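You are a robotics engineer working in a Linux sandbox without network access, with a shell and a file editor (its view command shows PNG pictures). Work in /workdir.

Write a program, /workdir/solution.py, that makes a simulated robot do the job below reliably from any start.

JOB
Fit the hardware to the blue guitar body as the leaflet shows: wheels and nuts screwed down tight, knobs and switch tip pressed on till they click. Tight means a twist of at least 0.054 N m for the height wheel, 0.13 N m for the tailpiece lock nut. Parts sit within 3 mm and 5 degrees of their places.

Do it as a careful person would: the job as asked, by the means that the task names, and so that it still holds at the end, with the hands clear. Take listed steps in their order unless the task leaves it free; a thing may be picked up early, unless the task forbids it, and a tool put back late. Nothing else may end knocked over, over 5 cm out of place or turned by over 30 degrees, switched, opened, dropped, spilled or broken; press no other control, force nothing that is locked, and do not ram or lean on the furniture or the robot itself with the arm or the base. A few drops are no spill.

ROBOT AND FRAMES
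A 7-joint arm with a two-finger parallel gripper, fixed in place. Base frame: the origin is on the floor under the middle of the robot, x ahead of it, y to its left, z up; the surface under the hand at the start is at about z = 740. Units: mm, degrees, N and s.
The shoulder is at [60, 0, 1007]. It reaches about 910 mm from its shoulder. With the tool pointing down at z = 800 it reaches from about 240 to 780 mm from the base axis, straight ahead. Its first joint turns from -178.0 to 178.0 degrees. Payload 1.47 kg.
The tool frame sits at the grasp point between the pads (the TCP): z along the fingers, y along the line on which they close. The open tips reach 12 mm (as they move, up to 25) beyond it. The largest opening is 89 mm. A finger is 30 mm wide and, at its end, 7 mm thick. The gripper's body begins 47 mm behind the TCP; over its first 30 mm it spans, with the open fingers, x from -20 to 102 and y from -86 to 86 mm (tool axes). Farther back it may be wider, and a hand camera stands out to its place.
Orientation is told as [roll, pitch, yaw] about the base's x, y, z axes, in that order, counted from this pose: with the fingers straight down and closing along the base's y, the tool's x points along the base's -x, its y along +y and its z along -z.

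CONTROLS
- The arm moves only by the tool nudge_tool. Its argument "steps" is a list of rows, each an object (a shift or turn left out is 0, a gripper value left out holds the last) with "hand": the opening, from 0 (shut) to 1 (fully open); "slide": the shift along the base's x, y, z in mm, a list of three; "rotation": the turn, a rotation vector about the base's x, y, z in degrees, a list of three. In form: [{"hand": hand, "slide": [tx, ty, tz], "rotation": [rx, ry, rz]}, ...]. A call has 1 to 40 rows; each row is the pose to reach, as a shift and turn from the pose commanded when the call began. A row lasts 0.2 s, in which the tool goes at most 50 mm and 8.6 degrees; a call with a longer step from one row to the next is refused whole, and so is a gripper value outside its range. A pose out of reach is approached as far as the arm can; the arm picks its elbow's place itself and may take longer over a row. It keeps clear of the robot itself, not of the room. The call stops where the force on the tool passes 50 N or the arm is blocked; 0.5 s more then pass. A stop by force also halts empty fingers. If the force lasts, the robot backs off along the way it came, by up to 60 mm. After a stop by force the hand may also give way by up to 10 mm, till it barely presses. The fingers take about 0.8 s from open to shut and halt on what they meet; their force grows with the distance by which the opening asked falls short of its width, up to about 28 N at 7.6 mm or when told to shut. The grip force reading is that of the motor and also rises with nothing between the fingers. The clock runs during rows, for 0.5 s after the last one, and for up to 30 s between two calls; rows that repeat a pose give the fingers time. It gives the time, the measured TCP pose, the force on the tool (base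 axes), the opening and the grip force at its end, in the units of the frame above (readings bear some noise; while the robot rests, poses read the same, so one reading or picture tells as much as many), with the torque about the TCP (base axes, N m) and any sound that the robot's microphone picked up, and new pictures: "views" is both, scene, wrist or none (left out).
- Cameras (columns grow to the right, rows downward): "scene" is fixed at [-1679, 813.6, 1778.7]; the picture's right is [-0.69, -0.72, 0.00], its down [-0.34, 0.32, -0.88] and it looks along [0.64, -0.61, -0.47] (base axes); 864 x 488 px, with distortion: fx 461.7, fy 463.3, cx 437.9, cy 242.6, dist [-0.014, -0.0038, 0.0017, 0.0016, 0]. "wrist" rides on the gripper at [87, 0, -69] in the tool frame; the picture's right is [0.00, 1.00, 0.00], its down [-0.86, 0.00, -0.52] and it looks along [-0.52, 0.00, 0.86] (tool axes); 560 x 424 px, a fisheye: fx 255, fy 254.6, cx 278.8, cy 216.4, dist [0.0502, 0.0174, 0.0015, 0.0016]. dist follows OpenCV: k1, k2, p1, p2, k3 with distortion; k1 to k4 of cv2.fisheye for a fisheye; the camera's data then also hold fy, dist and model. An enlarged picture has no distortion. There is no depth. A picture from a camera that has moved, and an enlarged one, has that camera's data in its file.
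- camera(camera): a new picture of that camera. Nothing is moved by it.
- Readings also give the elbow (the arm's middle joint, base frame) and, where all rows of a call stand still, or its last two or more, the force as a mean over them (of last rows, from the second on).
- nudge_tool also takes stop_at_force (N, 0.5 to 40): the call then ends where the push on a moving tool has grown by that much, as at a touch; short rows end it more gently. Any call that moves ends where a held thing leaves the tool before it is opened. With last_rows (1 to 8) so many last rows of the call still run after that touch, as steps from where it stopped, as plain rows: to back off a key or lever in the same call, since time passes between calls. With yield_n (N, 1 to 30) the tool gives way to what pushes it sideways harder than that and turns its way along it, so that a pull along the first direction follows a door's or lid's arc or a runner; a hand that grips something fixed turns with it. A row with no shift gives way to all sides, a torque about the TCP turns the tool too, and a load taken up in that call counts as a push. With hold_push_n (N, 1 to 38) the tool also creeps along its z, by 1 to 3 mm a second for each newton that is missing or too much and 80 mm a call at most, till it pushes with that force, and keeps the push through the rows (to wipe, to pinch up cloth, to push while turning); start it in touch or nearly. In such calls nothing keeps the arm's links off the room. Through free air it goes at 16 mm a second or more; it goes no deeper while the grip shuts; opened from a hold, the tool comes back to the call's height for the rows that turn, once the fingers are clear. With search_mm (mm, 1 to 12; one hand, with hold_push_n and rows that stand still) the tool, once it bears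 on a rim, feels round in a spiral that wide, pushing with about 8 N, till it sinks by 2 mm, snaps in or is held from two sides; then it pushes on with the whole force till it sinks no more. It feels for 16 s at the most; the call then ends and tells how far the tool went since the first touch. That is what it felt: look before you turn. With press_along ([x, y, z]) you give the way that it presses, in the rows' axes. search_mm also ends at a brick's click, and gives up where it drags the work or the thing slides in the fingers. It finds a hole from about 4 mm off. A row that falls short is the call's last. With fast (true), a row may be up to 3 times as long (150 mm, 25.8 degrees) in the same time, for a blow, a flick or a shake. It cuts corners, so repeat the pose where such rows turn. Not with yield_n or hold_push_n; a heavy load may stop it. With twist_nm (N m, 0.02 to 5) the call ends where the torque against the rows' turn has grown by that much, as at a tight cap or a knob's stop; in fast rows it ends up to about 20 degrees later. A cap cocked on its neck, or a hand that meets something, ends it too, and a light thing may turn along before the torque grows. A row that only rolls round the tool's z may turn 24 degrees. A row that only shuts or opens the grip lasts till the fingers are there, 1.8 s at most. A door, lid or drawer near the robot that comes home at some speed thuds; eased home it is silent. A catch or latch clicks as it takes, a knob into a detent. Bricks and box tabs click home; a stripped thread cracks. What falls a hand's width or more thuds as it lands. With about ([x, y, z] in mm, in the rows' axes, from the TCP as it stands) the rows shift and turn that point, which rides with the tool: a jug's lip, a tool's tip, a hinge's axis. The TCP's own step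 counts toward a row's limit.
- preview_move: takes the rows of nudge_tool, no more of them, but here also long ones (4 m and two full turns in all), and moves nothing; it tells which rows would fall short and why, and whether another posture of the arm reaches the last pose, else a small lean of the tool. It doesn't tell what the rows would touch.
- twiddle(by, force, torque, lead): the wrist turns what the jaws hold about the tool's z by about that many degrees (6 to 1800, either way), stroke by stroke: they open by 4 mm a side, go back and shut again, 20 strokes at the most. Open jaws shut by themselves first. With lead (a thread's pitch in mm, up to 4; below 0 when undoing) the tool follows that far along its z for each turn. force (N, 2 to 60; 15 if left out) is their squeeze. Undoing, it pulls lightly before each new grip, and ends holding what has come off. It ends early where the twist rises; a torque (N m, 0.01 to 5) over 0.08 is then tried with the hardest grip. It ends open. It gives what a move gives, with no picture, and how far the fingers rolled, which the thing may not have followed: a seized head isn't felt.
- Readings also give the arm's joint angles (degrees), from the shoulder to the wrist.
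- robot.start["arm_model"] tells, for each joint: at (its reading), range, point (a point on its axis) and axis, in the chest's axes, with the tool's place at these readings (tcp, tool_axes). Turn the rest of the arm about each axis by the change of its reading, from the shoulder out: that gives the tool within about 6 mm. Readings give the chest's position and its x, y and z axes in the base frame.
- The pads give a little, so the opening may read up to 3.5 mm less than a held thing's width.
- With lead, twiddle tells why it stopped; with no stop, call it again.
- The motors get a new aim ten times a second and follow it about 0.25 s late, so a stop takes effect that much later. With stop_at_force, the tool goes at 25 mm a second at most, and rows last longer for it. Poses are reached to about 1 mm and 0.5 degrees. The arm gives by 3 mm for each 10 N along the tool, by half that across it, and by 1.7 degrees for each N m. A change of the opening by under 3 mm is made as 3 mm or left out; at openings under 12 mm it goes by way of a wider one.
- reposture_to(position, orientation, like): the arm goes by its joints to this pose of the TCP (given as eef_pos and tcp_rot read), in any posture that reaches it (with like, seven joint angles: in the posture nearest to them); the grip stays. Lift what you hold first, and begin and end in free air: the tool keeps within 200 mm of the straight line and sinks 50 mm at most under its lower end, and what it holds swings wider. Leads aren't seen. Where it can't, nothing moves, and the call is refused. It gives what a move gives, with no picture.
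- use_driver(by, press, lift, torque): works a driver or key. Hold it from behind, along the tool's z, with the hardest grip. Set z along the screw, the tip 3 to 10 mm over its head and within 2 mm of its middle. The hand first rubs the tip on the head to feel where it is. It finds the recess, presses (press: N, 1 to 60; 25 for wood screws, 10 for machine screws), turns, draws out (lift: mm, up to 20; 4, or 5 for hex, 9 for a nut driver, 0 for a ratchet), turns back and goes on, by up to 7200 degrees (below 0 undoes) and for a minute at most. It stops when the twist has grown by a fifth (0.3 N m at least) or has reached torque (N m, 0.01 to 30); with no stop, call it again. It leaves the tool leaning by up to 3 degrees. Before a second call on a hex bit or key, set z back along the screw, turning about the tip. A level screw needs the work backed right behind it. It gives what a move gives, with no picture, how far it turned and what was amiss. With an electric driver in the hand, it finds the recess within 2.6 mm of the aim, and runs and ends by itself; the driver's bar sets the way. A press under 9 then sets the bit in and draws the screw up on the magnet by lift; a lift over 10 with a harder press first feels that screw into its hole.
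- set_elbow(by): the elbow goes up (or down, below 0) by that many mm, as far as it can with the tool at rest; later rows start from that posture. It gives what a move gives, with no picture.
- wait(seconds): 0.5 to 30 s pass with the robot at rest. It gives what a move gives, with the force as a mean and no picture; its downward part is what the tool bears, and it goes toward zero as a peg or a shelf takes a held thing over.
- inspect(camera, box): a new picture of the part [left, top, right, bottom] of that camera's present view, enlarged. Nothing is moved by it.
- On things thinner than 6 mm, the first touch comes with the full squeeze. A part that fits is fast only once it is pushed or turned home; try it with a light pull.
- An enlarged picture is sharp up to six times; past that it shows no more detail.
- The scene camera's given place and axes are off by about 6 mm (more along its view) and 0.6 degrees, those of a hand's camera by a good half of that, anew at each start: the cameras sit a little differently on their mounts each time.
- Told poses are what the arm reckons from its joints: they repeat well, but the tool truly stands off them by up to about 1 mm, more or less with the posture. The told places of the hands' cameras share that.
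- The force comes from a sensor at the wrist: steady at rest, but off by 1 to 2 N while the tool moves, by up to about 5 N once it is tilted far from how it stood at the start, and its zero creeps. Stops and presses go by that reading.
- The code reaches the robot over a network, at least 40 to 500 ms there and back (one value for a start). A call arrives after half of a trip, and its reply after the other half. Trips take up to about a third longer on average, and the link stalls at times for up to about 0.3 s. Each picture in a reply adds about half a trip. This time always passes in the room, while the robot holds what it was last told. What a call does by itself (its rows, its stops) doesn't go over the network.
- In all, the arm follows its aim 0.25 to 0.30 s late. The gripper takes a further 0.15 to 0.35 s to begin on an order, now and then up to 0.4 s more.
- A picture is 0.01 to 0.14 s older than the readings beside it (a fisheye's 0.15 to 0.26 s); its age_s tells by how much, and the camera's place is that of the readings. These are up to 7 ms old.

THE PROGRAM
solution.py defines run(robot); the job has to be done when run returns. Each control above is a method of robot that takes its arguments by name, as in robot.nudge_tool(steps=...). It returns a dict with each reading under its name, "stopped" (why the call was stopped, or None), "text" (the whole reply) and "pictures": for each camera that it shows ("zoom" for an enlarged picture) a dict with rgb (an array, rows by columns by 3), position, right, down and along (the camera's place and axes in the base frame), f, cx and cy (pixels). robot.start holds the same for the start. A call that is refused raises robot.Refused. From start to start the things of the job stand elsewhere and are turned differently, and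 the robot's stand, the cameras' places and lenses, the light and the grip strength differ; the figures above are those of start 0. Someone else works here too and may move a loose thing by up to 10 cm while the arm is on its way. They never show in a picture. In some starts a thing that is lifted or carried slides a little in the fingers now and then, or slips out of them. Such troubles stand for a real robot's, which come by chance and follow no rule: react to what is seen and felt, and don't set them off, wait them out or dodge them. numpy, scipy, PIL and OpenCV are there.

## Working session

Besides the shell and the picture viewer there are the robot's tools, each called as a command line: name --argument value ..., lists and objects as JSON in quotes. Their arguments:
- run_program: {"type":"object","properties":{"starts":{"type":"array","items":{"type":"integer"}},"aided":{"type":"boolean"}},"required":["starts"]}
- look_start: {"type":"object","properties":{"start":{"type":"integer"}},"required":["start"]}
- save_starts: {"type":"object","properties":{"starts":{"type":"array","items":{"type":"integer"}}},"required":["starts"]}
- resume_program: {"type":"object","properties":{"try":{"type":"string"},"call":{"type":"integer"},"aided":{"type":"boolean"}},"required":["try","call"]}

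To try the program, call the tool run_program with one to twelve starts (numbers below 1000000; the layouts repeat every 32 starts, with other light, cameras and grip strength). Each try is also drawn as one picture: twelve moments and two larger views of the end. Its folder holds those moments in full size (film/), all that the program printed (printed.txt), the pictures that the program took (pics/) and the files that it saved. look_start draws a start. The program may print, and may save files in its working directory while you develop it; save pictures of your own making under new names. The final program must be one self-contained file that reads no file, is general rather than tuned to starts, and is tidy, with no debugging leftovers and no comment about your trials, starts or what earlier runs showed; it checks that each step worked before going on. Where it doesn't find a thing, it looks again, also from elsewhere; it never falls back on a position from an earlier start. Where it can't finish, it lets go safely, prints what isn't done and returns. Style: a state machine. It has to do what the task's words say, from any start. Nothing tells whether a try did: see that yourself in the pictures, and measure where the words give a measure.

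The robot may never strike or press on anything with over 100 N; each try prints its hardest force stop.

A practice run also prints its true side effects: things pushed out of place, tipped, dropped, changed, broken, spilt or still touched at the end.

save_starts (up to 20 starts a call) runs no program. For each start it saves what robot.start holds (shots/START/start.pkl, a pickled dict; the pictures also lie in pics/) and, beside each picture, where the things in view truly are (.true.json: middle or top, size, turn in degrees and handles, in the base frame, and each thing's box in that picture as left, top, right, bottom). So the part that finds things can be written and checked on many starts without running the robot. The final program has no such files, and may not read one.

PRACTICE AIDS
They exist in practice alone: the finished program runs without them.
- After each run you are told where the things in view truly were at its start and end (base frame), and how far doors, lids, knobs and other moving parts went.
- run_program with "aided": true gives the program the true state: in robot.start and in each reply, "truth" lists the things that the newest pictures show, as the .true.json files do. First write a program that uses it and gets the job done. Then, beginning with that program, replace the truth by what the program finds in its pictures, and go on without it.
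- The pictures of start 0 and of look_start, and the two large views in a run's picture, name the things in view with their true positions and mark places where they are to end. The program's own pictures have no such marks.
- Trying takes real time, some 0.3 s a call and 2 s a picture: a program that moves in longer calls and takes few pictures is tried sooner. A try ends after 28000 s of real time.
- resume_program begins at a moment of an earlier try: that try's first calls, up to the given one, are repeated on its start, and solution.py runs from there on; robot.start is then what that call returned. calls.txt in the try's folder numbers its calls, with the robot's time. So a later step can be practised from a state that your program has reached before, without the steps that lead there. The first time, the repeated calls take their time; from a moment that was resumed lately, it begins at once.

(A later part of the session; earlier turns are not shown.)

run_program --starts '[160,161,162,163,165,166,169,170,171,173,174,175]' --aided true

```text
start 160: the program ran to its end; ended at 2719 s after 918 calls; force stops 0; side effects: none; picture: runs/030_start160/film.png
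truly, at the start (base frame, mm): gold humbucker middle [133.0, 697.0, 766.0], turned -25.0 degrees; pickup ring middle [68.0, 619.0, 764.0], turned -45.0 degrees; black humbucker middle [208.0, 611.0, 766.0], turned -146.0 degrees; pickup ring middle [124.0, 563.0, 764.0], turned -45.0 degrees; saddle bridge middle [-8.0, 511.0, 760.0], turned -154.0 degrees; tailpiece middle [-12.0, 623.0, 745.0], turned -49.0 degrees; tailpiece spacer middle [501.0, 91.0, 765.0], turned -45.0 degrees; tailpiece spacer middle [540.0, 52.0, 765.0], turned -45.0 degrees; switch ring middle [566.0, -21.0, 762.0], turned -45.0 degrees; height wheel middle [460.0, 50.0, 764.0], turned -45.0 degrees; tailpiece lock nut middle [418.0, 28.0, 758.0], turned -140.0 degrees; height wheel middle [499.0, 11.0, 764.0], turned -45.0 degrees; tailpiece lock nut middle [479.0, 117.0, 758.0], turned 162.0 degrees; amber speed knob middle [597.0, 110.0, 760.0], turned -177.0 degrees; amber speed knob middle [525.0, 126.0, 760.0], turned 133.0 degrees; black speed knob middle [692.0, 202.0, 760.0], turned -43.0 degrees
truly, at the end (base frame, mm): gold humbucker middle [289.0, 398.0, 794.0], turned -45.0 degrees; pickup ring middle [289.0, 398.0, 800.0], turned -45.0 degrees; black humbucker middle [361.0, 326.0, 794.0], turned 135.0 degrees; pickup ring middle [361.0, 326.0, 800.0], turned -45.0 degrees; saddle bridge middle [393.0, 294.0, 811.0], turned 135.0 degrees; tailpiece middle [423.0, 263.0, 810.0], turned -46.0 degrees; tailpiece spacer middle [453.0, 292.0, 801.0], turned -57.0 degrees; tailpiece spacer middle [394.0, 234.0, 801.0], turned -40.0 degrees; switch ring middle [335.0, 471.0, 798.0], turned -10.0 degrees; height wheel middle [418.0, 320.0, 801.0], turned -39.0 degrees; tailpiece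 lock nut middle [452.0, 292.0, 821.0], turned -157.0 degrees; height wheel middle [366.0, 268.0, 801.0], turned -73.0 degrees; tailpiece lock nut middle [394.0, 234.0, 821.0], turned -171.0 degrees; amber speed knob middle [341.0, 221.0, 806.0], turned -137.0 degrees; amber speed knob middle [386.0, 192.0, 806.0], turned 172.0 degrees; black speed knob middle [334.0, 171.0, 806.0], turned -55.0 degrees
Trouble in SCREW: the lock nut does not come tight
Trouble in HOVER: the arm did not get where it was sent (stopped in row 4: the held thing left the tool; the commanded pose is now the measured one)

start 161: the program ran to its end; ended at 1469 s after 451 calls; force stops 0; side effects: none; picture: runs/030_start161/film.png
truly, at the start (base frame, mm): gold humbucker middle [220.0, 771.0, 766.0], turned -45.0 degrees; pickup ring middle [139.0, 690.0, 764.0], turned -45.0 degrees; black humbucker middle [258.0, 590.0, 766.0], turned -32.0 degrees; pickup ring middle [195.0, 634.0, 764.0], turned -45.0 degrees; saddle bridge middle [-19.0, 615.0, 747.0], turned 129.0 degrees; tailpiece middle [59.0, 561.0, 758.0], turned -45.0 degrees; switch ring middle [637.0, 50.0, 762.0], turned -45.0 degrees; height wheel middle [531.0, 121.0, 764.0], turned -45.0 degrees; tailpiece lock nut middle [468.0, 99.0, 749.0], turned -79.0 degrees; amber speed knob middle [662.0, 297.0, 760.0], turned -153.0 degrees; amber speed knob middle [677.0, 191.0, 760.0], turned 80.0 degrees; black speed knob middle [715.0, 387.0, 747.0], turned 148.0 degrees; black speed knob middle [648.0, 153.0, 760.0], turned -173.0 degrees; guitar body middle [425.0, 403.0, 788.0], turned -45.0 degrees; body work board middle [425.0, 404.0, 752.0], turned -45.0 degrees
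truly, at the end (base frame, mm): gold humbucker middle [220.0, 771.0, 766.0], turned -45.0 degrees; pickup ring middle [139.0, 690.0, 764.0], turned -45.0 degrees; black humbucker middle [258.0, 590.0, 766.0], turned -32.0 degrees; pickup ring middle [195.0, 634.0, 764.0], turned -45.0 degrees; saddle bridge middle [463.0, 366.0, 811.0], turned 135.0 degrees; tailpiece middle [494.0, 334.0, 810.0], turned -45.0 degrees; tailpiece spacer middle [523.0, 363.0, 801.0], turned -41.0 degrees; switch ring middle [637.0, 50.0, 762.0], turned -45.0 degrees; height wheel middle [489.0, 392.0, 801.0], turned -59.0 degrees; tailpiece lock nut middle [739.0, 350.0, 745.0], turned 3.0 degrees; tailpiece lock nut middle [468.0, 99.0, 749.0], turned -80.0 degrees; amber speed knob middle [662.0, 297.0, 760.0], turned -153.0 degrees; amber speed knob middle [677.0, 191.0, 760.0], turned 80.0 degrees; black speed knob middle [715.0, 387.0, 747.0], turned 148.0 degrees; black speed knob middle [648.0, 153.0, 760.0], turned -173.0 degrees; switch tip middle [584.0, -22.0, 745.0], turned 27.0 degrees
Trouble in PLAN: there is no room to take the lock nut
Trouble in PLAN: there is no room to take the lock nut
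Trouble in PLAN: there is no room to take the lock nut
Trouble in PLAN: there is no room to take the lock nut
Trouble in PLAN: there is no room to take the lock nut
Trouble in PLAN: there is no room to take the lock nut
Trouble in PLAN: there is no room to take the lock nut
Trouble in PLAN: there is no room to take the lock nut
Not done: the lock nut at (99, 41) on the body
Not done: the lock nut at (99, -41) on the body
Not done: the black humbucker at (11, 0) on the body
Not done: the gold humbucker at (-91, 0) on the body
Not done: the pickup ring at (11, 0) on the body
Not done: the pickup ring at (-91, 0) on the body
Not done: the amber knob at (71, -88) on the body
Not done: the amber knob at (123, -76) on the body
Not done: the black knob at (101, -128) on the body
Not done: the black knob at (153, -112) on the body
Not done: the switch ring at (-111, 84) on the body
Not done: the switch tip at (-111, 84) on the body

start 162: the program ran to its end; ended at 2528 s after 867 calls; force stops 0; side effects: none; picture: runs/030_start162/film.png
truly, at the start (base frame, mm): gold humbucker middle [73.0, 639.0, 763.0], turned 51.0 degrees; pickup ring middle [174.0, 655.0, 764.0], turned -45.0 degrees; black humbucker middle [344.0, 611.0, 766.0], turned 134.0 degrees; pickup ring middle [231.0, 598.0, 764.0], turned -45.0 degrees; saddle bridge middle [45.0, 556.0, 760.0], turned 121.0 degrees; tailpiece middle [285.0, 759.0, 758.0], turned -179.0 degrees; switch ring middle [672.0, 15.0, 762.0], turned -45.0 degrees; height wheel middle [566.0, 86.0, 764.0], turned -45.0 degrees; tailpiece lock nut middle [790.0, 261.0, 758.0], turned -106.0 degrees; height wheel middle [605.0, 47.0, 764.0], turned -45.0 degrees; tailpiece lock nut middle [738.0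, 226.0, 758.0], turned 175.0 degrees; amber speed knob middle [749.0, 353.0, 747.0], turned 112.0 degrees; amber speed knob middle [667.0, 435.0, 747.0], turned 169.0 degrees; black speed knob middle [705.0, 269.0, 760.0], turned -102.0 degrees; black speed knob middle [701.0, 187.0, 760.0], turned -155.0 degrees; guitar body middle [460.0, 367.0, 788.0], turned -45.0 degrees
truly, at the end (base frame, mm): gold humbucker middle [395.0, 434.0, 794.0], turned -45.0 degrees; pickup ring middle [395.0, 435.0, 800.0], turned -45.0 degrees; black humbucker middle [467.0, 362.0, 794.0], turned 135.0 degrees; pickup ring middle [467.0, 362.0, 800.0], turned -45.0 degrees; saddle bridge middle [498.0, 331.0, 811.0], turned 135.0 degrees; tailpiece middle [529.0, 299.0, 810.0], turned 135.0 degrees; tailpiece spacer middle [559.0, 328.0, 801.0], turned -56.0 degrees; tailpiece spacer middle [500.0, 271.0, 801.0], turned -43.0 degrees; switch ring middle [440.0, 507.0, 798.0], turned -10.0 degrees; height wheel middle [525.0, 356.0, 801.0], turned -60.0 degrees; tailpiece lock nut middle [501.0, 270.0, 821.0], turned -124.0 degrees; height wheel middle [472.0, 304.0, 801.0], turned -44.0 degrees; tailpiece lock nut middle [559.0, 328.0, 821.0], turned 130.0 degrees; amber speed knob middle [448.0, 257.0, 806.0], turned 136.0 degrees; amber speed knob middle [493.0, 228.0, 806.0], turned 116.0 degrees; black speed knob middle [441.0, 207.0, 806.0], turned -50.0 degrees

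start 163: the program ran to its end; ended at 2414 s after 854 calls; force stops 0; side effects: none; picture: runs/030_start163/film.png
truly, at the start (base frame, mm): gold humbucker middle [624.0, 403.0, 766.0], turned 117.0 degrees; pickup ring middle [486.0, 390.0, 764.0], turned -90.0 degrees; black humbucker middle [634.0, 257.0, 766.0], turned 163.0 degrees; pickup ring middle [486.0, 310.0, 764.0], turned -90.0 degrees; saddle bridge middle [312.0, 428.0, 760.0], turned -149.0 degrees; tailpiece middle [371.0, 320.0, 758.0], turned -90.0 degrees; tailpiece spacer middle [418.0, -290.0, 765.0], turned -90.0 degrees; tailpiece spacer middle [418.0, -345.0, 765.0], turned -90.0 degrees; switch ring middle [386.0, -415.0, 762.0], turned -90.0 degrees; height wheel middle [361.0, -290.0, 764.0], turned -90.0 degrees; tailpiece lock nut middle [615.0, -244.0, 758.0], turned 93.0 degrees; height wheel middle [361.0, -345.0, 764.0], turned -90.0 degrees; tailpiece lock nut middle [305.0, -246.0, 748.0], turned 90.0 degrees; amber speed knob middle [659.0, -306.0, 760.0], turned -23.0 degrees; amber speed knob middle [300.0, -167.0, 753.0], turned -153.0 degrees; black speed knob middle [459.0, -340.0, 760.0], turned -166.0 degrees
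truly, at the end (base frame, mm): gold humbucker middle [486.0, 77.0, 794.0], turned 90.0 degrees; pickup ring middle [486.0, 77.0, 800.0], turned -90.0 degrees; black humbucker middle [486.0, -26.0, 794.0], turned 90.0 degrees; pickup ring middle [486.0, -26.0, 800.0], turned -90.0 degrees; saddle bridge middle [486.0, -70.0, 811.0], turned 90.0 degrees; tailpiece middle [486.0, -113.0, 810.0], turned -90.0 degrees; switch ring middle [570.0, 96.0, 798.0], turned -55.0 degrees; height wheel middle [523.0, -69.0, 801.0], turned -144.0 degrees; tailpiece lock nut middle [527.0, -113.0, 821.0], turned 58.0 degrees; height wheel middle [449.0, -69.0, 801.0], turned -73.0 degrees; tailpiece lock nut middle [445.0, -113.0, 821.0], turned -177.0 degrees; amber speed knob middle [398.0, -85.0, 806.0], turned 62.0 degrees; amber speed knob middle [410.0, -137.0, 806.0], turned -139.0 degrees; black speed knob middle [358.0, -115.0, 806.0], turned -112.0 degrees; black speed knob middle [374.0, -167.0, 806.0], turned -19.0 degrees; switch tip middle [570.0, 97.0, 817.0], turned -135.0 degrees

start 165: the program ran to its end; ended at 2848 s after 1015 calls; force stops 0; side effects: none; picture: runs/030_start165/film.png
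truly, at the start (base frame, mm): gold humbucker middle [180.0, 713.0, 766.0], turned 12.0 degrees; pickup ring middle [33.0, 655.0, 764.0], turned -45.0 degrees; black humbucker middle [173.0, 572.0, 766.0], turned -62.0 degrees; pickup ring middle [89.0, 598.0, 764.0], turned -45.0 degrees; saddle bridge middle [76.0, 340.0, 747.0], turned -141.0 degrees; tailpiece middle [-43.0, 532.0, 758.0], turned 92.0 degrees; switch ring middle [531.0, 15.0, 762.0], turned -45.0 degrees; height wheel middle [425.0, 86.0, 764.0], turned -45.0 degrees; tailpiece lock nut middle [567.0, 158.0, 758.0], turned -137.0 degrees; height wheel middle [464.0, 47.0, 764.0], turned -45.0 degrees; tailpiece lock nut middle [385.0, 38.0, 745.0], turned -162.0 degrees; amber speed knob middle [604.0, 195.0, 760.0], turned 4.0 degrees; amber speed knob middle [318.0, 108.0, 754.0], turned 140.0 degrees; black speed knob middle [642.0, 306.0, 754.0], turned -147.0 degrees; black speed knob middle [617.0, 264.0, 760.0], turned 71.0 degrees; guitar body middle [319.0, 367.0, 788.0], turned -45.0 degrees
truly, at the end (base frame, mm): gold humbucker middle [254.0, 434.0, 794.0], turned -45.0 degrees; pickup ring middle [255.0, 433.0, 800.0], turned -45.0 degrees; black humbucker middle [326.0, 361.0, 794.0], turned -45.0 degrees; pickup ring middle [326.0, 361.0, 800.0], turned -45.0 degrees; saddle bridge middle [357.0, 330.0, 811.0], turned -45.0 degrees; tailpiece middle [389.0, 300.0, 810.0], turned -45.0 degrees; tailpiece spacer middle [418.0, 328.0, 801.0], turned -54.0 degrees; tailpiece spacer middle [360.0, 271.0, 801.0], turned -7.0 degrees; switch ring middle [299.0, 507.0, 798.0], turned -11.0 degrees; tailpiece lock nut middle [359.0, 270.0, 821.0], turned -164.0 degrees; height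 wheel middle [331.0, 304.0, 801.0], turned -27.0 degrees; tailpiece lock nut middle [417.0, 328.0, 821.0], turned 156.0 degrees; amber speed knob middle [306.0, 257.0, 806.0], turned 42.0 degrees; amber speed knob middle [351.0, 228.0, 806.0], turned 175.0 degrees; black speed knob middle [347.0, 182.0, 806.0], turned -143.0 degrees; black speed knob middle [299.0, 207.0, 806.0], turned 109.0 degrees
Trouble in SCREW: the lock nut does not come tight
Trouble in HOVER: it found no way there; nothing moved
Trouble in RECOVER: it found no way there; nothing moved
Trouble in RECOVER: it found no way there; nothing moved
Trouble in RECOVER: it found no way there; nothing moved
Trouble in RECOVER: it found no way there; nothing moved
Trouble in RECOVER: it found no way there; nothing moved
Trouble in RECOVER: it found no way there; nothing moved
Trouble in RECOVER: it found no way there; nothing moved
Trouble in RECOVER: it found no way there; nothing moved
Trouble in RECOVER: it found no way there; nothing moved
Trouble in RECOVER: it found no way there; nothing moved
Trouble in RECOVER: it found no way there; nothing moved
Trouble in RECOVER: it found no way there; nothing moved
Trouble in RECOVER: it found no way there; nothing moved
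Trouble in RECOVER: it found no way there; nothing moved
Trouble in RECOVER: it found no way there; nothing moved
Not done: the switch tip at (-111, 84) on the body

start 166: the program ran to its end; ended at 2487 s after 790 calls; force stops 0; side effects: body lock on the floor; picture: runs/030_start166/film.png
truly, at the start (base frame, mm): gold humbucker middle [220.0, 630.0, 766.0], turned -45.0 degrees; pickup ring middle [139.0, 549.0, 764.0], turned -45.0 degrees; black humbucker middle [350.0, 544.0, 766.0], turned 133.0 degrees; pickup ring middle [195.0, 492.0, 764.0], turned -45.0 degrees; saddle bridge middle [141.0, 646.0, 754.0], turned -8.0 degrees; tailpiece spacer middle [571.0, 20.0, 765.0], turned -45.0 degrees; tailpiece spacer middle [610.0, -19.0, 765.0], turned -45.0 degrees; switch ring middle [637.0, -91.0, 762.0], turned -45.0 degrees; height wheel middle [531.0, -21.0, 764.0], turned -45.0 degrees; tailpiece lock nut middle [438.0, -39.0, 745.0], turned -94.0 degrees; height wheel middle [570.0, -59.0, 764.0], turned -45.0 degrees; tailpiece lock nut middle [357.0, 41.0, 745.0], turned -66.0 degrees; amber speed knob middle [692.0, 126.0, 760.0], turned -78.0 degrees; amber speed knob middle [657.0, 12.0, 760.0], turned 68.0 degrees; black speed knob middle [682.0, 178.0, 760.0], turned -41.0 degrees; black speed knob middle [718.0, 240.0, 747.0], turned -61.0 degrees
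truly, at the end (base frame, mm): gold humbucker middle [220.0, 630.0, 766.0], turned -45.0 degrees; pickup ring middle [139.0, 549.0, 764.0], turned -45.0 degrees; black humbucker middle [350.0, 544.0, 766.0], turned 133.0 degrees; pickup ring middle [195.0, 492.0, 764.0], turned -45.0 degrees; saddle bridge middle [463.0, 225.0, 811.0], turned -45.0 degrees; tailpiece middle [494.0, 193.0, 810.0], turned -45.0 degrees; tailpiece spacer middle [524.0, 222.0, 801.0], turned -54.0 degrees; switch ring middle [637.0, -91.0, 762.0], turned -45.0 degrees; height wheel middle [437.0, 198.0, 801.0], turned -5.0 degrees; tailpiece lock nut middle [523.0, 222.0, 821.0], turned -94.0 degrees; height wheel middle [489.0, 250.0, 801.0], turned -24.0 degrees; amber speed knob middle [692.0, 126.0, 760.0], turned -78.0 degrees; amber speed knob middle [657.0, 12.0, 760.0], turned 68.0 degrees; black speed knob middle [682.0, 178.0, 760.0], turned -41.0 degrees; black speed knob middle [718.0, 240.0, 747.0], turned -61.0 degrees; flannel middle [411.0, 671.0, 760.0], its own corners [[336.0, 740.0, 741.0], [370.0, 619.0, 742.0], [503.0, 586.0, 754.0], [393.0, 788.0, 741.0]], 30% lying open
Trouble in HOVER: the arm did not get where it was sent (stopped in row 5: the held thing left the tool; the commanded pose is now the measured one)
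Trouble in PICK: the hand did not come away freely (stopped in row 11: the held thing left the tool; the commanded pose is now the measured one)
Trouble in RESTAGE: the arm did not get where it was sent (stopped in row 7: the held thing left the tool; the commanded pose is now the measured one)
Trouble in SEARCH: no lock nut is to be seen
Trouble in SEARCH: no lock nut is to be seen
Trouble in SEARCH: no lock nut is to be seen
Not done: the lock nut at (99, -41) on the body
Not done: the black humbucker at (11, 0) on the body
Not done: the gold humbucker at (-91, 0) on the body
Not done: the pickup ring at (11, 0) on the body
Not done: the pickup ring at (-91, 0) on the body
Not done: the amber knob at (71, -88) on the body
Not done: the amber knob at (123, -76) on the body
Not done: the black knob at (101, -128) on the body
Not done: the black knob at (153, -112) on the body
Not done: the switch ring at (-111, 84) on the body
Not done: the switch tip at (-111, 84) on the body

start 169: the program ran to its end; ended at 2754 s after 874 calls; force stops 0; side effects: none; picture: runs/030_start169/film.png
truly, at the start (base frame, mm): gold humbucker middle [633.0, 501.0, 766.0], turned 73.0 degrees; pickup ring middle [486.0, 490.0, 764.0], turned -90.0 degrees; black humbucker middle [613.0, 364.0, 766.0], turned -109.0 degrees; pickup ring middle [486.0, 410.0, 764.0], turned -90.0 degrees; saddle bridge middle [530.0, 575.0, 746.0], turned 122.0 degrees; tailpiece middle [371.0, 420.0, 758.0], turned -90.0 degrees; tailpiece spacer middle [418.0, -190.0, 765.0], turned -90.0 degrees; tailpiece spacer middle [418.0, -245.0, 765.0], turned -90.0 degrees; switch ring middle [386.0, -315.0, 762.0], turned -90.0 degrees; height wheel middle [361.0, -190.0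, 764.0], turned -90.0 degrees; height wheel middle [361.0, -245.0, 764.0], turned -90.0 degrees; tailpiece lock nut middle [316.0, -246.0, 758.0], turned 99.0 degrees; amber speed knob middle [691.0, -208.0, 747.0], turned -167.0 degrees; amber speed knob middle [645.0, -160.0, 760.0], turned -167.0 degrees; black speed knob middle [457.0, -229.0, 760.0], turned -151.0 degrees; black speed knob middle [341.0, -154.0, 760.0], turned -177.0 degrees
truly, at the end (base frame, mm): gold humbucker middle [486.0, 177.0, 794.0], turned 90.0 degrees; pickup ring middle [486.0, 177.0, 800.0], turned -90.0 degrees; black humbucker middle [485.0, 75.0, 794.0], turned -90.0 degrees; pickup ring middle [486.0, 75.0, 800.0], turned -90.0 degrees; saddle bridge middle [486.0, 30.0, 811.0], turned -90.0 degrees; tailpiece middle [486.0, -13.0, 810.0], turned -91.0 degrees; tailpiece spacer middle [526.0, -13.0, 801.0], turned -43.0 degrees; switch ring middle [485.0, -249.0, 754.0], turned -179.0 degrees; tailpiece lock nut middle [527.0, -13.0, 821.0], turned -68.0 degrees; amber speed knob middle [410.0, -37.0, 806.0], turned -57.0 degrees; amber speed knob middle [398.0, 15.0, 806.0], turned -121.0 degrees; black speed knob middle [374.0, -67.0, 806.0], turned -110.0 degrees; black speed knob middle [358.0, -15.0, 806.0], turned -141.0 degrees; switch tip middle [321.0, -276.0, 758.0], turned -11.0 degrees; care kit work board middle [516.0, -85.0, 576.0], turned -90.0 degrees; guitar body middle [485.0, 84.0, 788.0], turned -90.0 degrees
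Trouble in PICK: the jaws shut to 2.0 mm, not to the width of the switch ring
Trouble in PICK: the jaws shut to 0.0 mm, not to the width of the switch ring
Trouble in PICK: the jaws shut to 0.0 mm, not to the width of the switch ring
Trouble in PICK: the jaws shut to 0.0 mm, not to the width of the switch ring
Trouble in PICK: the jaws shut to 0.0 mm, not to the width of the switch ring
Trouble in PICK: the jaws shut to 0.0 mm, not to the width of the switch ring
Trouble in PICK: the jaws shut to 0.0 mm, not to the width of the switch ring
Trouble in PICK: the jaws shut to 0.0 mm, not to the width of the switch ring
Not done: the switch ring at (-111, 84) on the body
Not done: the switch tip at (-111, 84) on the body

start 170: the program ran to its end; ended at 2990 s after 990 calls; force stops 0; side effects: none; picture: runs/030_start170/film.png
truly, at the start (base frame, mm): gold humbucker middle [585.0, 503.0, 762.0], turned 63.0 degrees; pickup ring middle [486.0, 440.0, 764.0], turned -90.0 degrees; black humbucker middle [601.0, 360.0, 766.0], turned -90.0 degrees; pickup ring middle [486.0, 360.0, 764.0], turned -90.0 degrees; saddle bridge middle [315.0, 493.0, 757.0], turned 61.0 degrees; tailpiece middle [345.0, 389.0, 758.0], turned 136.0 degrees; tailpiece spacer middle [418.0, -240.0, 765.0], turned -90.0 degrees; tailpiece spacer middle [418.0, -295.0, 765.0], turned -90.0 degrees; switch ring middle [386.0, -365.0, 762.0], turned -90.0 degrees; height wheel middle [361.0, -240.0, 764.0], turned -90.0 degrees; tailpiece lock nut middle [485.0, -285.0, 758.0], turned 44.0 degrees; height wheel middle [361.0, -295.0, 764.0], turned -90.0 degrees; tailpiece lock nut middle [326.0, -283.0, 758.0], turned -49.0 degrees; amber speed knob middle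 [300.0, -170.0, 753.0], turned 140.0 degrees; amber speed knob middle [657.0, -263.0, 760.0], turned 136.0 degrees; black speed knob middle [597.0, -294.0, 760.0], turned 113.0 degrees
truly, at the end (base frame, mm): gold humbucker middle [487.0, 127.0, 794.0], turned 90.0 degrees; pickup ring middle [487.0, 127.0, 800.0], turned -91.0 degrees; black humbucker middle [487.0, 25.0, 794.0], turned -90.0 degrees; pickup ring middle [487.0, 25.0, 800.0], turned -91.0 degrees; saddle bridge middle [486.0, -20.0, 811.0], turned -90.0 degrees; tailpiece middle [486.0, -63.0, 810.0], turned 90.0 degrees; tailpiece spacer middle [527.0, -63.0, 801.0], turned -87.0 degrees; switch ring middle [571.0, 146.0, 798.0], turned -55.0 degrees; height wheel middle [523.0, -19.0, 801.0], turned -83.0 degrees; tailpiece lock nut middle [445.0, -63.0, 821.0], turned 29.0 degrees; height wheel middle [449.0, -19.0, 801.0], turned -71.0 degrees; tailpiece lock nut middle [527.0, -63.0, 821.0], turned -70.0 degrees; amber speed knob middle [410.0, -87.0, 806.0], turned 51.0 degrees; amber speed knob middle [398.0, -35.0, 806.0], turned -151.0 degrees; black speed knob middle [358.0, -65.0, 806.0], turned 102.0 degrees; black speed knob middle [374.0, -117.0, 806.0], turned 87.0 degrees
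Trouble in SCREW: the lock nut does not come tight

start 171: the program ran to its end; ended at 2340 s after 824 calls; force stops 0; side effects: none; picture: runs/030_start171/film.png
truly, at the start (base frame, mm): gold humbucker middle [327.0, 301.0, 766.0], turned -164.0 degrees; pickup ring middle [436.0, 340.0, 764.0], turned -90.0 degrees; black humbucker middle [566.0, 247.0, 766.0], turned 2.0 degrees; pickup ring middle [436.0, 260.0, 764.0], turned -90.0 degrees; saddle bridge middle [334.0, 397.0, 747.0], turned 89.0 degrees; tailpiece middle [575.0, 401.0, 745.0], turned 99.0 degrees; tailpiece spacer middle [368.0, -340.0, 765.0], turned -90.0 degrees; tailpiece spacer middle [368.0, -395.0, 765.0], turned -90.0 degrees; switch ring middle [336.0, -465.0, 762.0], turned -90.0 degrees; height wheel middle [311.0, -340.0, 764.0], turned -90.0 degrees; tailpiece lock nut middle [443.0, -346.0, 758.0], turned 147.0 degrees; height wheel middle [311.0, -395.0, 764.0], turned -90.0 degrees; tailpiece lock nut middle [426.0, -395.0, 758.0], turned -90.0 degrees; amber speed knob middle [490.0, -311.0, 760.0], turned -67.0 degrees; amber speed knob middle [624.0, -218.0, 747.0], turned -154.0 degrees; black speed knob middle [628.0, -332.0, 747.0], turned -62.0 degrees
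truly, at the end (base frame, mm): gold humbucker middle [435.0, 28.0, 794.0], turned 90.0 degrees; pickup ring middle [435.0, 28.0, 800.0], turned -90.0 degrees; black humbucker middle [436.0, -74.0, 794.0], turned -90.0 degrees; pickup ring middle [437.0, -74.0, 800.0], turned -90.0 degrees; saddle bridge middle [436.0, -118.0, 811.0], turned 90.0 degrees; tailpiece middle [436.0, -162.0, 810.0], turned 90.0 degrees; tailpiece spacer middle [477.0, -163.0, 801.0], turned -100.0 degrees; switch ring middle [520.0, 47.0, 798.0], turned -54.0 degrees; height wheel middle [473.0, -119.0, 801.0], turned -69.0 degrees; tailpiece lock nut middle [395.0, -163.0, 821.0], turned 127.0 degrees; height wheel middle [399.0, -119.0, 801.0], turned -67.0 degrees; tailpiece lock nut middle [477.0, -163.0, 821.0], turned -116.0 degrees; amber speed knob middle [348.0, -135.0, 806.0], turned -61.0 degrees; amber speed knob middle [360.0, -187.0, 806.0], turned -45.0 degrees; black speed knob middle [324.0, -217.0, 806.0], turned 48.0 degrees; black speed knob middle [308.0, -165.0, 806.0], turned -109.0 degrees

start 173: the program ran to its end; ended at 2306 s after 838 calls; force stops 0; side effects: none; picture: runs/030_start173/film.png
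truly, at the start (base frame, mm): gold humbucker middle [755.0, 458.0, 760.0], turned 97.0 degrees; pickup ring middle [586.0, 390.0, 764.0], turned -90.0 degrees; black humbucker middle [628.0, 240.0, 766.0], turned 71.0 degrees; pickup ring middle [586.0, 310.0, 764.0], turned -90.0 degrees; saddle bridge middle [685.0, 424.0, 760.0], turned -163.0 degrees; tailpiece middle [390.0, 240.0, 745.0], turned -1.0 degrees; tailpiece spacer middle [518.0, -290.0, 765.0], turned -90.0 degrees; tailpiece spacer middle [518.0, -345.0, 765.0], turned -90.0 degrees; switch ring middle [486.0, -415.0, 762.0], turned -90.0 degrees; height wheel middle [461.0, -290.0, 764.0], turned -90.0 degrees; tailpiece lock nut middle [398.0, -356.0, 745.0], turned 172.0 degrees; height wheel middle [461.0, -345.0, 764.0], turned -90.0 degrees; tailpiece lock nut middle [505.0, -254.0, 758.0], turned -145.0 degrees; amber speed knob middle [575.0, -283.0, 760.0], turned 175.0 degrees; amber speed knob middle [737.0, -295.0, 760.0], turned -81.0 degrees; black speed knob middle [733.0, -250.0, 760.0], turned -12.0 degrees
truly, at the end (base frame, mm): gold humbucker middle [586.0, 77.0, 794.0], turned 90.0 degrees; pickup ring middle [587.0, 77.0, 800.0], turned -90.0 degrees; black humbucker middle [586.0, -25.0, 794.0], turned 90.0 degrees; pickup ring middle [586.0, -25.0, 800.0], turned -90.0 degrees; saddle bridge middle [586.0, -70.0, 811.0], turned -90.0 degrees; tailpiece middle [586.0, -113.0, 810.0], turned -90.0 degrees; tailpiece spacer middle [628.0, -113.0, 801.0], turned -56.0 degrees; switch ring middle [670.0, 96.0, 798.0], turned -54.0 degrees; height wheel middle [623.0, -69.0, 801.0], turned -88.0 degrees; tailpiece lock nut middle [545.0, -113.0, 821.0], turned 129.0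 degrees; height wheel middle [549.0, -69.0, 801.0], turned -82.0 degrees; tailpiece lock nut middle [627.0, -113.0, 821.0], turned -84.0 degrees; amber speed knob middle [498.0, -85.0, 806.0], turned 165.0 degrees; amber speed knob middle [510.0, -137.0, 806.0], turned -98.0 degrees; black speed knob middle [458.0, -115.0, 806.0], turned 163.0 degrees; black speed knob middle [474.0, -167.0, 806.0], turned -31.0 degrees
Trouble in HOVER: the arm did not get where it was sent (stopped in row 16: the held thing left the tool; the commanded pose is now the measured one)

start 174: the program ran to its end; ended at 1203 s after 426 calls; force stops 0; side effects: none; picture: runs/030_start174/film.png
truly, at the start (base frame, mm): gold humbucker middle [645.0, 404.0, 761.0], turned -77.0 degrees; pickup ring middle [486.0, 340.0, 764.0], turned -90.0 degrees; black humbucker middle [596.0, 190.0, 766.0], turned -53.0 degrees; pickup ring middle [486.0, 260.0, 764.0], turned -90.0 degrees; saddle bridge middle [338.0, 395.0, 757.0], turned -48.0 degrees; tailpiece middle [371.0, 270.0, 758.0], turned -90.0 degrees; tailpiece spacer middle [418.0, -340.0, 765.0], turned -90.0 degrees; tailpiece spacer middle [418.0, -395.0, 765.0], turned -90.0 degrees; switch ring middle [386.0, -465.0, 762.0], turned -90.0 degrees; height wheel middle [361.0, -340.0, 764.0], turned -90.0 degrees; tailpiece lock nut middle [299.0, -166.0, 748.0], turned -93.0 degrees; height wheel middle [361.0, -395.0, 764.0], turned -90.0 degrees; tailpiece lock nut middle [559.0, -392.0, 758.0], turned -108.0 degrees; amber speed knob middle [677.0, -292.0, 747.0], turned 105.0 degrees; amber speed knob middle [322.0, -354.0, 760.0], turned -160.0 degrees; black speed knob middle [516.0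, -383.0, 760.0], turned 26.0 degrees
truly, at the end (base frame, mm): gold humbucker middle [646.0, 405.0, 761.0], turned -78.0 degrees; pickup ring middle [486.0, 340.0, 764.0], turned -90.0 degrees; black humbucker middle [596.0, 190.0, 766.0], turned -53.0 degrees; pickup ring middle [486.0, 260.0, 764.0], turned -90.0 degrees; saddle bridge middle [338.0, 395.0, 757.0], turned -49.0 degrees; tailpiece middle [371.0, 270.0, 758.0], turned -90.0 degrees; tailpiece spacer middle [527.0, -163.0, 801.0], turned -102.0 degrees; switch ring middle [386.0, -465.0, 762.0], turned -90.0 degrees; height wheel middle [523.0, -119.0, 801.0], turned -80.0 degrees; tailpiece lock nut middle [299.0, -166.0, 748.0], turned -93.0 degrees; height wheel middle [504.0, -374.0, 756.0], turned -23.0 degrees; tailpiece lock nut middle [559.0, -392.0, 758.0], turned -108.0 degrees; amber speed knob middle [677.0, -292.0, 747.0], turned 105.0 degrees; amber speed knob middle [322.0, -354.0, 760.0], turned -160.0 degrees; black speed knob middle [518.0, -387.0, 760.0], turned 24.0 degrees; black speed knob middle [625.0, -334.0, 760.0], turned 51.0 degrees
Trouble in PLAN: there is no room to take the height wheel
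Trouble in PLAN: there is no room to take the height wheel
Trouble in PLAN: there is no room to take the height wheel
Not done: the height wheel at (55, -37) on the body
Not done: the tailpiece at (99, 0) on the body
Not done: the bridge at (55, 0) on the body
Not done: the lock nut at (99, 41) on the body
Not done: the lock nut at (99, -41) on the body
Not done: the black humbucker at (11, 0) on the body
Not done: the gold humbucker at (-91, 0) on the body
Not done: the pickup ring at (11, 0) on the body
Not done: the pickup ring at (-91, 0) on the body
Not done: the amber knob at (71, -88) on the body
Not done: the amber knob at (123, -76) on the body
Not done: the black knob at (101, -128) on the body
Not done: the black knob at (153, -112) on the body
Not done: the switch ring at (-111, 84) on the body
Not done: the switch tip at (-111, 84) on the body

start 175: the program ran to its end; ended at 2390 s after 848 calls; force stops 0; side effects: none; picture: runs/030_start175/film.png
truly, at the start (base frame, mm): gold humbucker middle [230.0, 823.0, 759.0], turned 143.0 degrees; pickup ring middle [174.0, 655.0, 764.0], turned -45.0 degrees; black humbucker middle [141.0, 507.0, 766.0], turned -127.0 degrees; pickup ring middle [231.0, 598.0, 764.0], turned -45.0 degrees; saddle bridge middle [59.0, 580.0, 760.0], turned -2.0 degrees; tailpiece middle [101.0, 453.0, 749.0], turned 39.0 degrees; tailpiece spacer middle [646.0, 87.0, 765.0], turned -45.0 degrees; switch ring middle [672.0, 15.0, 762.0], turned -45.0 degrees; height wheel middle [566.0, 86.0, 764.0], turned -45.0 degrees; tailpiece lock nut middle [571.0, 24.0, 758.0], turned -164.0 degrees; height wheel middle [605.0, 47.0, 764.0], turned -45.0 degrees; amber speed knob middle [717.0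, 374.0, 753.0], turned -111.0 degrees; amber speed knob middle [675.0, 230.0, 760.0], turned -48.0 degrees; black speed knob middle [773.0, 285.0, 760.0], turned -39.0 degrees; black speed knob middle [700.0, 167.0, 760.0], turned -29.0 degrees
truly, at the end (base frame, mm): gold humbucker middle [395.0, 433.0, 794.0], turned -45.0 degrees; pickup ring middle [395.0, 433.0, 800.0], turned -45.0 degrees; black humbucker middle [468.0, 361.0, 794.0], turned 134.0 degrees; pickup ring middle [468.0, 361.0, 800.0], turned -45.0 degrees; saddle bridge middle [499.0, 329.0, 811.0], turned -45.0 degrees; tailpiece middle [529.0, 299.0, 810.0], turned 134.0 degrees; tailpiece spacer middle [558.0, 328.0, 801.0], turned -76.0 degrees; switch ring middle [441.0, 507.0, 798.0], turned 55.0 degrees; height wheel middle [525.0, 356.0, 801.0], turned -43.0 degrees; tailpiece lock nut middle [501.0, 270.0, 821.0], turned -178.0 degrees; height wheel middle [472.0, 304.0, 801.0], turned -39.0 degrees; tailpiece lock nut middle [559.0, 328.0, 821.0], turned -88.0 degrees; amber speed knob middle [493.0, 228.0, 806.0], turned 164.0 degrees; amber speed knob middle [448.0, 256.0, 806.0], turned -23.0 degrees; black speed knob middle [440.0, 207.0, 806.0], turned -17.0 degrees; black speed knob middle [489.0, 181.0, 806.0], turned 42.0 degrees
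Trouble in HOVER: the arm did not get where it was sent (stopped in row 6: the held thing left the tool; the commanded pose is now the measured one)
```

```bash
cd /workdir && ./lg2 030_start161 420 | tail -n +22 | head -40; echo; echo ======174; ./lg2 030_start174 420 | tail -n +14 | head -50
```

```text
[365 1248s] PICK bridge | bg [-6.27 8.2 0. ] 0.11 494.28 |
[373 1267s] SEARCH bridge | plan [-210. -42.8 6.2] T0 true [ 0.6 -0.4 0.6] 0 |
[381 1288s] PICK bridge | bg [-0.18 0.08 0. ] 0.64 494.28 | gripped 13.10 of 12.80 F [0.5 0.3 0.3] lean 0.00 moved [0.1 0. 0. ] |
[387 1321s] HOVER bridge | in hand [0.17 0.13 0. ] 0.61 free [-0.49 0.15 0.95] 0.19 true [-0. 0.8 1.1] 0 | place [ 0.33 -0.12 0. ] 0.86 80.20 | poke (0, 0) off [-0.27 0.03] touch 15.63 [ 0.2 0. -0.1] | lowered 6.33 room 9.50 [ 0. -0.4 0.4] |
[396 1344s] CHECK bridge | check 0.65 3 seat [-0.85 0.23 -0.01] 2.36 0.05 | plan [261. 182.5 -7.1] T0 |*** Trouble in PLAN: there is no room to take the lock nut |
[403 1359s] RECOVER lock nut | plan [260.9 182.6 -7.5] T0 true [-0.2 -0.9 -1.1] 0 |*** Trouble in PLAN: there is no room to take the lock nut |
[409 1372s] RECOVER lock nut | plan [261.1 182.6 -7.5] T0 true [-0.2 -0.8 -1.1] 0 |*** Trouble in PLAN: there is no room to take the lock nut |
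[415 1385s] RECOVER lock nut | plan [260.9 182.8 -7.3] T0 true [-0.3 -1.1 -1.3] 0 |*** Trouble in PLAN: there is no room to take the lock nut |
[421 1397s] RECOVER lock nut | plan [261. 182.8 -7.1] T0 true [-0.4 -1. -1.4] 0 |*** Trouble in PLAN: there is no room to take the lock nut |
[427 1410s] RECOVER lock nut | plan [261.2 182.6 -7.3] T0 true [-0.3 -0.7 -1.2] 0 |*** Trouble in PLAN: there is no room to take the lock nut |
[433 1426s] RECOVER lock nut | plan [261.1 182.5 -7.3] T0 true [-0.2 -0.7 -1.2] 0 |*** Trouble in PLAN: there is no room to take the lock nut |
[439 1442s] RECOVER lock nut | plan [261.1 182.7 -7.3] T0 true [-0.3 -0.9 -1.2] 0 |*** Trouble in PLAN: there is no room to take the lock nut |
[445 1457s] RECOVER lock nut | plan [260.9 182.6 -7.6] T0 true [-0.1 -0.9 -0.9] 0 |
[451 1468s] GIVE_UP lock nut |*** Not done: the lock nut at (99, 41) on the body |*** Not done: the lock nut at (99, -41) on the body |*** Not done: the black humbucker at (11, 0) on the body |*** Not done: the gold humbucker at (-91, 0) on the body |*** Not done: the pickup ring at (11, 0) on the body |*** Not done: the pickup ring at (-91, 0) on the body |*** Not done: the amber knob at (71, -88) on the body |*** N

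======174
[270 839s] PICK height wheel | bg [0.08 0.34 0. ] 0.69 103.00 | gripped 16.70 of 17.70 F [-0.1 -0.2 0. ] lean 0.00 moved [ 0. 0. -0.1] |
[277 857s] HOVER height wheel | in hand [-6.1 -0.17 0. ] 0.12 free [-6.21 -0.28 0.01] 0.00 true [-72. -17.1 -34.8] 0 |
[279 860s] RESTAGE height wheel | set down short 0.41 lean 0.00 T 0.32 [269.96 -15.25 26.18] | plan [273.3 -19.8 2.9] T180 true [ 0.8 -0.7 0.7] 180 |
[294 888s] SHOVE height wheel | plan [280.2 -16.5 3.1] T179 true [ 0.6 -0.8 0.5] 180 |
[307 920s] SHOVE height wheel | plan [281. -16. 2.8] T179 true [ 0. -0.1 0.8] 180 |
[319 948s] SHOVE height wheel | plan [286.9 -12.1 2.9] T180 true [ 0.2 -0.2 0.7] 180 |
[331 975s] SHOVE height wheel | plan [286.9 2.4 3.3] T177 true [ 0.6 -1.2 0.3] 180 |
[346 1010s] SHOVE height wheel | plan [287.8 2.6 2.8] T178 true [ 0.5 -0.2 0.8] 180 |
[358 1041s] SHOVE height wheel | plan [280.4 18.3 2.8] T177 true [ 0.8 -0.7 0.8] 180 |
[370 1070s] SHOVE height wheel | plan [306.9 17.6 3. ] T176 true [ 0.5 -1.1 0.6] 180 |
[382 1102s] SHOVE height wheel | plan [306.9 17.5 3.3] T178 true [ 0.6 -1.2 0.3] 180 |*** Trouble in PLAN: there is no room to take the height wheel |
[395 1135s] RECOVER height wheel | plan [306.6 17.6 3.6] T178 true [ 0.5 -1.4 0. ] 180 |
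[401 1147s] SHOVE height wheel | plan [306.9 17.7 3. ] T178 true [ 0.4 -1.2 0.6] 180 |*** Trouble in PLAN: there is no room to take the height wheel |
[414 1181s] RECOVER height wheel | plan [307. 17.6 3.2] T178 true [ 0.5 -1.1 0.3] 180 |*** Trouble in PLAN: there is no room to take the height wheel |
[420 1192s] RECOVER height wheel | plan [306.8 17.4 3.4] T178 true [ 0.7 -1.2 0.2] 180 |
[426 1202s] GIVE_UP height wheel |*** Not done: the height wheel at (55, -37) on the body |*** Not done: the tailpiece at (99, 0) on the body |*** Not done: the bridge at (55, 0) on the body |*** Not done: the lock nut at (99, 41) on the body |*** Not done: the lock nut at (99, -41) on the body |*** Not done: the black humbucker at (11, 0) on the body |*** Not done: the gold humbucker at (-91, 0) on the body |*** Not
```

```bash
cd /workdir && ./lg2 030_start166 330 | grep -n "lock nut" | cut -c1-400 | head -40; echo; echo ======169; ./lg2 030_start169 330 | grep "switch ring" | head -8;  echo ======165; ./lg2 030_start165 330 | grep "switch tip" | head -8; grep -n "switch tip" runs/030_start165/trace.txt | tail -22 | cut -c1-260
```

```text
35:[415 1210s] PICK lock nut | bg [-0.12 0.28 0. ] 0.63 161.00 | gripped 15.90 of 16.70 F [ 0.3 -0.7 -0.3] lean 10.08 moved [-0.1 0. 0.1] |
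36:[421 1226s] RESTAGE lock nut | set down short 0.82 lean 60.00 T 109.99 [274.4 -21.2 29.39] | plan [270.7 -6.8 6.9] T89 true [0. 0.4 0.6] 90 |
37:[432 1252s] PICK lock nut | bg [-0.04 -0.09 -0. ] 0.53 156.00 | gripped 15.60 of 16.70 F [ 0.8 -0.9 0. ] lean 0.00 moved [0. 0. 0.3] |
38:[438 1269s] RESTAGE lock nut | set down short 0.41 lean 60.00 T 29.44 [273.07 -16.23 28.31] | plan [270.9 -9.2 5.6] T0 true [-0.4 0.2 -1.1] 0 |
39:[450 1293s] PICK lock nut | bg [-0.24 0.09 0. ] 0.71 161.50 | gripped 16.40 of 16.70 F [ 0.4 -0.7 -0.3] lean 0.00 moved [ 0. 0. -0.1] |
40:[456 1310s] HOVER lock nut | in hand [0.31 0.24 0. ] 0.67 free [0.26 0.28 0.16] -0.51 true [-0.2 -0.5 -0.2] 0 | place [-0.15 0.35 -0. ] 0.69 41.40 | poke (0, 0) off [0.17 0.47] touch 25.26 [-0.3 -1.5 0.1] push 24.56 [-0.2 -0.8 3.2] | lowered 24.56 room 7.00 [ 0.6 -0.6 0.3] |
41:[463 1322s] SCREW lock nut | twiddle 3.00 24.50 None 1060.00 156.80 | twiddle 3.00 21.56 None 1060.00 156.20 | twiddle 1.00 18.61 TQ 99.00 53.50 | yaw (-93.0, 816.0) pull [np.float64(-0.03)] -0.03 [np.float64(0.1), np.float64(0.15), np.float64(0.12), np.float64(0.04)] 0.10 | yaw (-94.0, 816.0)[480 1493s] CHECK lock nut | check 0
42:[487 1502s] PICK lock nut | bg [ 0.25 -0.09 0. ] 0.65 161.00 | gripped 15.60 of 16.70 F [ 0.4 -0.9 -0.3] lean 10.04 moved [-0.1 -0.1 0. ] |
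43:[493 1520s] RESTAGE lock nut | !! 494 heard: thud, thud | !! 494 stopped in row 7: the held thing left the tool |*** Trouble in RESTAGE: the arm did not get where it was sent (stopped in row 7: the held thing left the tool) |
44:[494 1523s] RECOVER lock nut |
45:[502 1534s] SEARCH lock nut |*** Trouble in SEARCH: no lock nut is to be seen |
46:[602 1839s] RECOVER lock nut |
47:[602 1839s] SEARCH lock nut |*** Trouble in SEARCH: no lock nut is to be seen |
48:[695 2151s] RECOVER lock nut |
49:[695 2151s] SEARCH lock nut |*** Trouble in SEARCH: no lock nut is to be seen |
50:[790 2487s] GIVE_UP lock nut |*** Not done: the lock nut at (99, -41) on the body |*** Not done: the black humbucker at (11, 0) on the body |*** Not done: the gold humbucker at (-91, 0) on the body |*** Not done: the pickup ring at (11, 0) on the body |*** Not done: the pickup ring at (-91, 0) on the body |*** Not done: the ambe

======169
[755 2442s] PICK switch ring | bg [ 0.2 0.13 -0. ] 0.94 220.50 | gripped 2.00 of 34.00 F [ 8.5 12.9 10. ] lean 0.00 moved [7.9 7.1 5. ] |*** Trouble in PICK: the jaws shut to 2.0 mm, not to the width of the switch ring |
[760 2456s] RECOVER switch ring | plan [388. -96.7 15.3] T89 true [-0.5 -1.1 0.1] 90 |
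[768 2473s] PICK switch ring | bg [0.46 0.58 0. ] 0.73 226.50 | gripped 31.20 of 34.00 F [0. 0. 0.1] lean 0.00 moved [ 0. -0.1 0.1] |
[774 2493s] RESTAGE switch ring | set down short 0.24 lean 60.00 T 29.61 [338.37 -4.2 26.56] | plan [336.8 1.5 1. ] T0 true [-0.6 -1.5 -0.7] 180 |
[785 2525s] PICK switch ring | bg [ 0.21 0.22 -0. ] 0.95 223.50 | gripped 0.00 of 34.00 F [0. 0.6 0.9] lean 0.00 moved [0.1 0.1 0.3] |*** Trouble in PICK: the jaws shut to 0.0 mm, not to the width of the switch ring |
[790 2539s] RECOVER switch ring | plan [337.9 1.6 1.4] T0 true [ 0.3 -1.4 -1.1] 180 |
[798 2555s] PICK switch ring | bg [ 0.12 0.48 -0. ] 0.94 225.00 | gripped 0.00 of 34.00 F [ 0.3 0.1 -0.2] lean 0.00 moved [-0.1 0.1 0. ] |*** Trouble in PICK: the jaws shut to 0.0 mm, not to the width of the switch ring |
[803 2570s] RECOVER switch ring | plan [337.7 1.5 1.2] T0 true [-0.7 -1.5 -0.9] 180 |
======165
[948 2769s] PICK switch tip | bg [ 0.1 -0.5 0. ] 0.90 47.60 | ground -0.95 True | gripped 9.70 of 10.00 F [-2.4 -0.2 0.9] lean 55.00 moved [0. 0. 0.] |
[955 2791s] HOVER switch tip |*** Trouble in HOVER: it found no way there; nothing moved |
[958 2794s] RECOVER switch tip |*** Trouble in RECOVER: it found no way there; nothing moved |
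[961 2796s] RECOVER switch tip |*** Trouble in RECOVER: it found no way there; nothing moved |
[964 2799s] RECOVER switch tip |*** Trouble in RECOVER: it found no way there; nothing moved |
[967 2801s] RECOVER switch tip |*** Trouble in RECOVER: it found no way there; nothing moved |
[970 2803s] RECOVER switch tip |*** Trouble in RECOVER: it found no way there; nothing moved |
[973 2805s] RECOVER switch tip |*** Trouble in RECOVER: it found no way there; nothing moved |
738:984 2814.1 RECOVER switch tip nudge_tool (1, None, [0.0, 0.1, 0.0], [-0.0, 0.0, -0.0]) -> [474.4, -2.4, 967.0] [0.1, 54.9, -82.6] F [-2.0, -0.3, 0.5] w 9.7 j [-145.6, 39.8, -133.0] 
739:986 2815.4 RECOVER switch tip set_elbow 300 -> [474.4, -2.4, 967.0] [0.1, 54.9, -82.6] F [-2.1, -0.1, 0.6] w 9.7 j [-145.6, 39.8, -133.0] 
740:987 2816.3 RECOVER switch tip nudge_tool (1, None, [0.0, -0.1, 0.0], [-0.0, 0.0, -0.0]) -> [474.4, -2.3, 967.0] [0.1, 54.9, -82.6] F [-2.2, -0.1, 0.6] w 9.7 j [-145.6, 39.8, -133.0] 
741:989 2817.6 RECOVER switch tip set_elbow 300 -> [474.4, -2.4, 967.0] [0.1, 54.9, -82.6] F [-2.2, -0.1, 0.7] w 9.7 j [-145.6, 39.8, -133.0] 
742:990 2818.6 RECOVER switch tip nudge_tool (1, None, [0.0, -0.0, 0.0], [-0.0, 0.0, -0.0]) -> [474.4, -2.3, 967.0] [0.1, 54.9, -82.6] F [-2.1, -0.2, 0.6] w 9.7 j [-145.6, 39.8, -133.0] 
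743:992 2819.8 RECOVER switch tip set_elbow 300 -> [474.4, -2.4, 967.0] [0.1, 54.9, -82.6] F [-2.2, -0.3, 0.7] w 9.7 j [-145.6, 39.8, -133.0] 
744:993 2820.8 RECOVER switch tip nudge_tool (1, None, [0.0, -0.0, 0.0], [-0.0, 0.0, -0.0]) -> [474.4, -2.4, 967.0] [0.1, 54.9, -82.6] F [-2.2, -0.3, 0.7] w 9.7 j [-145.6, 39.8, -133.0] 
745:995 2822.1 RECOVER switch tip set_elbow 300 -> [474.4, -2.4, 967.0] [0.1, 54.9, -82.6] F [-2.1, -0.2, 0.7] w 9.7 j [-145.6, 39.8, -133.0] 
746:996 2823.0 RECOVER switch tip nudge_tool (1, None, [0.0, 0.0, 0.0], [-0.0, 0.0, -0.0]) -> [474.4, -2.4, 967.0] [0.1, 54.9, -82.6] F [-2.1, -0.4, 0.6] w 9.7 j [-145.6, 39.8, -133.0] 
747:998 2824.3 RECOVER switch tip set_elbow 300 -> [474.4, -2.3, 967.0] [0.1, 54.9, -82.6] F [-2.2, -0.3, 0.7] w 9.7 j [-145.6, 39.8, -133.0] 
748:999 2825.2 RECOVER switch tip nudge_tool (1, None, [0.0, 0.1, 0.0], [-0.0, 0.0, -0.0]) -> [474.4, -2.4, 967.0] [0.1, 54.9, -82.6] F [-2.1, -0.3, 0.6] w 9.7 j [-145.6, 39.8, -133.0] 
749:1001 2826.6 RECOVER switch tip set_elbow 300 -> [474.4, -2.4, 967.0] [0.1, 54.9, -82.6] F [-2.0, -0.3, 0.6] w 9.7 j [-145.6, 39.8, -133.0] 
750:1002 2827.5 RECOVER switch tip nudge_tool (1, None, [0.0, -0.1, 0.0], [-0.0, 0.0, -0.0]) -> [474.4, -2.4, 967.0] [0.1, 54.9, -82.6] F [-2.1, -0.3, 0.7] w 9.7 j [-145.6, 39.8, -133.0] 
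751:1004 2828.8 GIVE_UP switch tip set_elbow 300 -> [474.4, -2.4, 967.0] [0.1, 54.9, -82.6] F [-2.2, -0.2, 0.6] w 9.7 j [-145.6, 39.8, -133.0] 
752:1005 2829.7 GIVE_UP switch tip nudge_tool (1, None, [0.0, 0.0, 0.0], [-0.0, 0.0, -0.0]) -> [474.4, -2.3, 967.0] [0.1, 54.9, -82.6] F [-2.1, -0.4, 0.7] w 9.7 j [-145.6, 39.8, -133.0] 
753:1007 2831.0 GIVE_UP switch tip set_elbow 300 -> [474.4, -2.4, 967.0] [0.1, 54.9, -82.6] F [-2.1, -0.1, 0.7] w 9.7 j [-145.6, 39.8, -133.0] 
754:1008 2831.9 GIVE_UP switch tip nudge_tool (1, None, [0.0, -0.0, 0.0], [-0.0, 0.0, -0.0]) -> [474.4, -2.4, 967.0] [0.1, 54.9, -82.6] F [-2.2, -0.2, 0.7] w 9.7 j [-145.6, 39.8, -133.0] 
755:1010 2833.3 GIVE_UP switch tip set_elbow 300 -> [474.4, -2.3, 967.0] [0.1, 54.9, -82.6] F [-2.2, -0.4, 0.7] w 9.7 j [-145.6, 39.8, -133.0] 
756:1011 2834.2 GIVE_UP switch tip nudge_tool (1, None, [0.0, 0.1, 0.0], [-0.0, 0.0, -0.0]) -> [474.4, -2.4, 967.0] [0.1, 54.9, -82.6] F [-2.2, -0.2, 0.6] w 9.7 j [-145.6, 39.8, -133.0] 
757:1013 2842.8 GIVE_UP switch tip nudge_tool (40, None, [-0.0, -0.0, -223.8], [0.0, 0.0, 0.0]) 3 -> [474.6, -2.1, 779.8] [0.2, 54.9, -82.5] F [-2.2, -0.8, 1.3] w 9.7 j [-146.3, 31.5, -141.5] stopped in row 35: the force on the tool changed by as much 
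758:1014 2844.6 GIVE_UP switch tip nudge_tool (3, 0.2137232845894263, [0.0, 0.0, 0.0], [0.0, 0.0, 0.0]) -> [474.6, -1.9, 779.9] [0.2, 54.9, -82.5] F [-1.7, -0.1, 1.2] w 19.1 j [-146.3, 31.5, -141.5] 
759:1015 2847.9 GIVE_UP switch tip nudge_tool (13, None, [-0.1, -0.0, 32.0], [0.0, 0.0, 0.0]) 12 -> [474.3, -2.0, 811.2] [0.2, 54.8, -82.5] F [-2.1, -0.2, 0.6] w 19.6 j [-143.7, 32.0, -139.7] 
```

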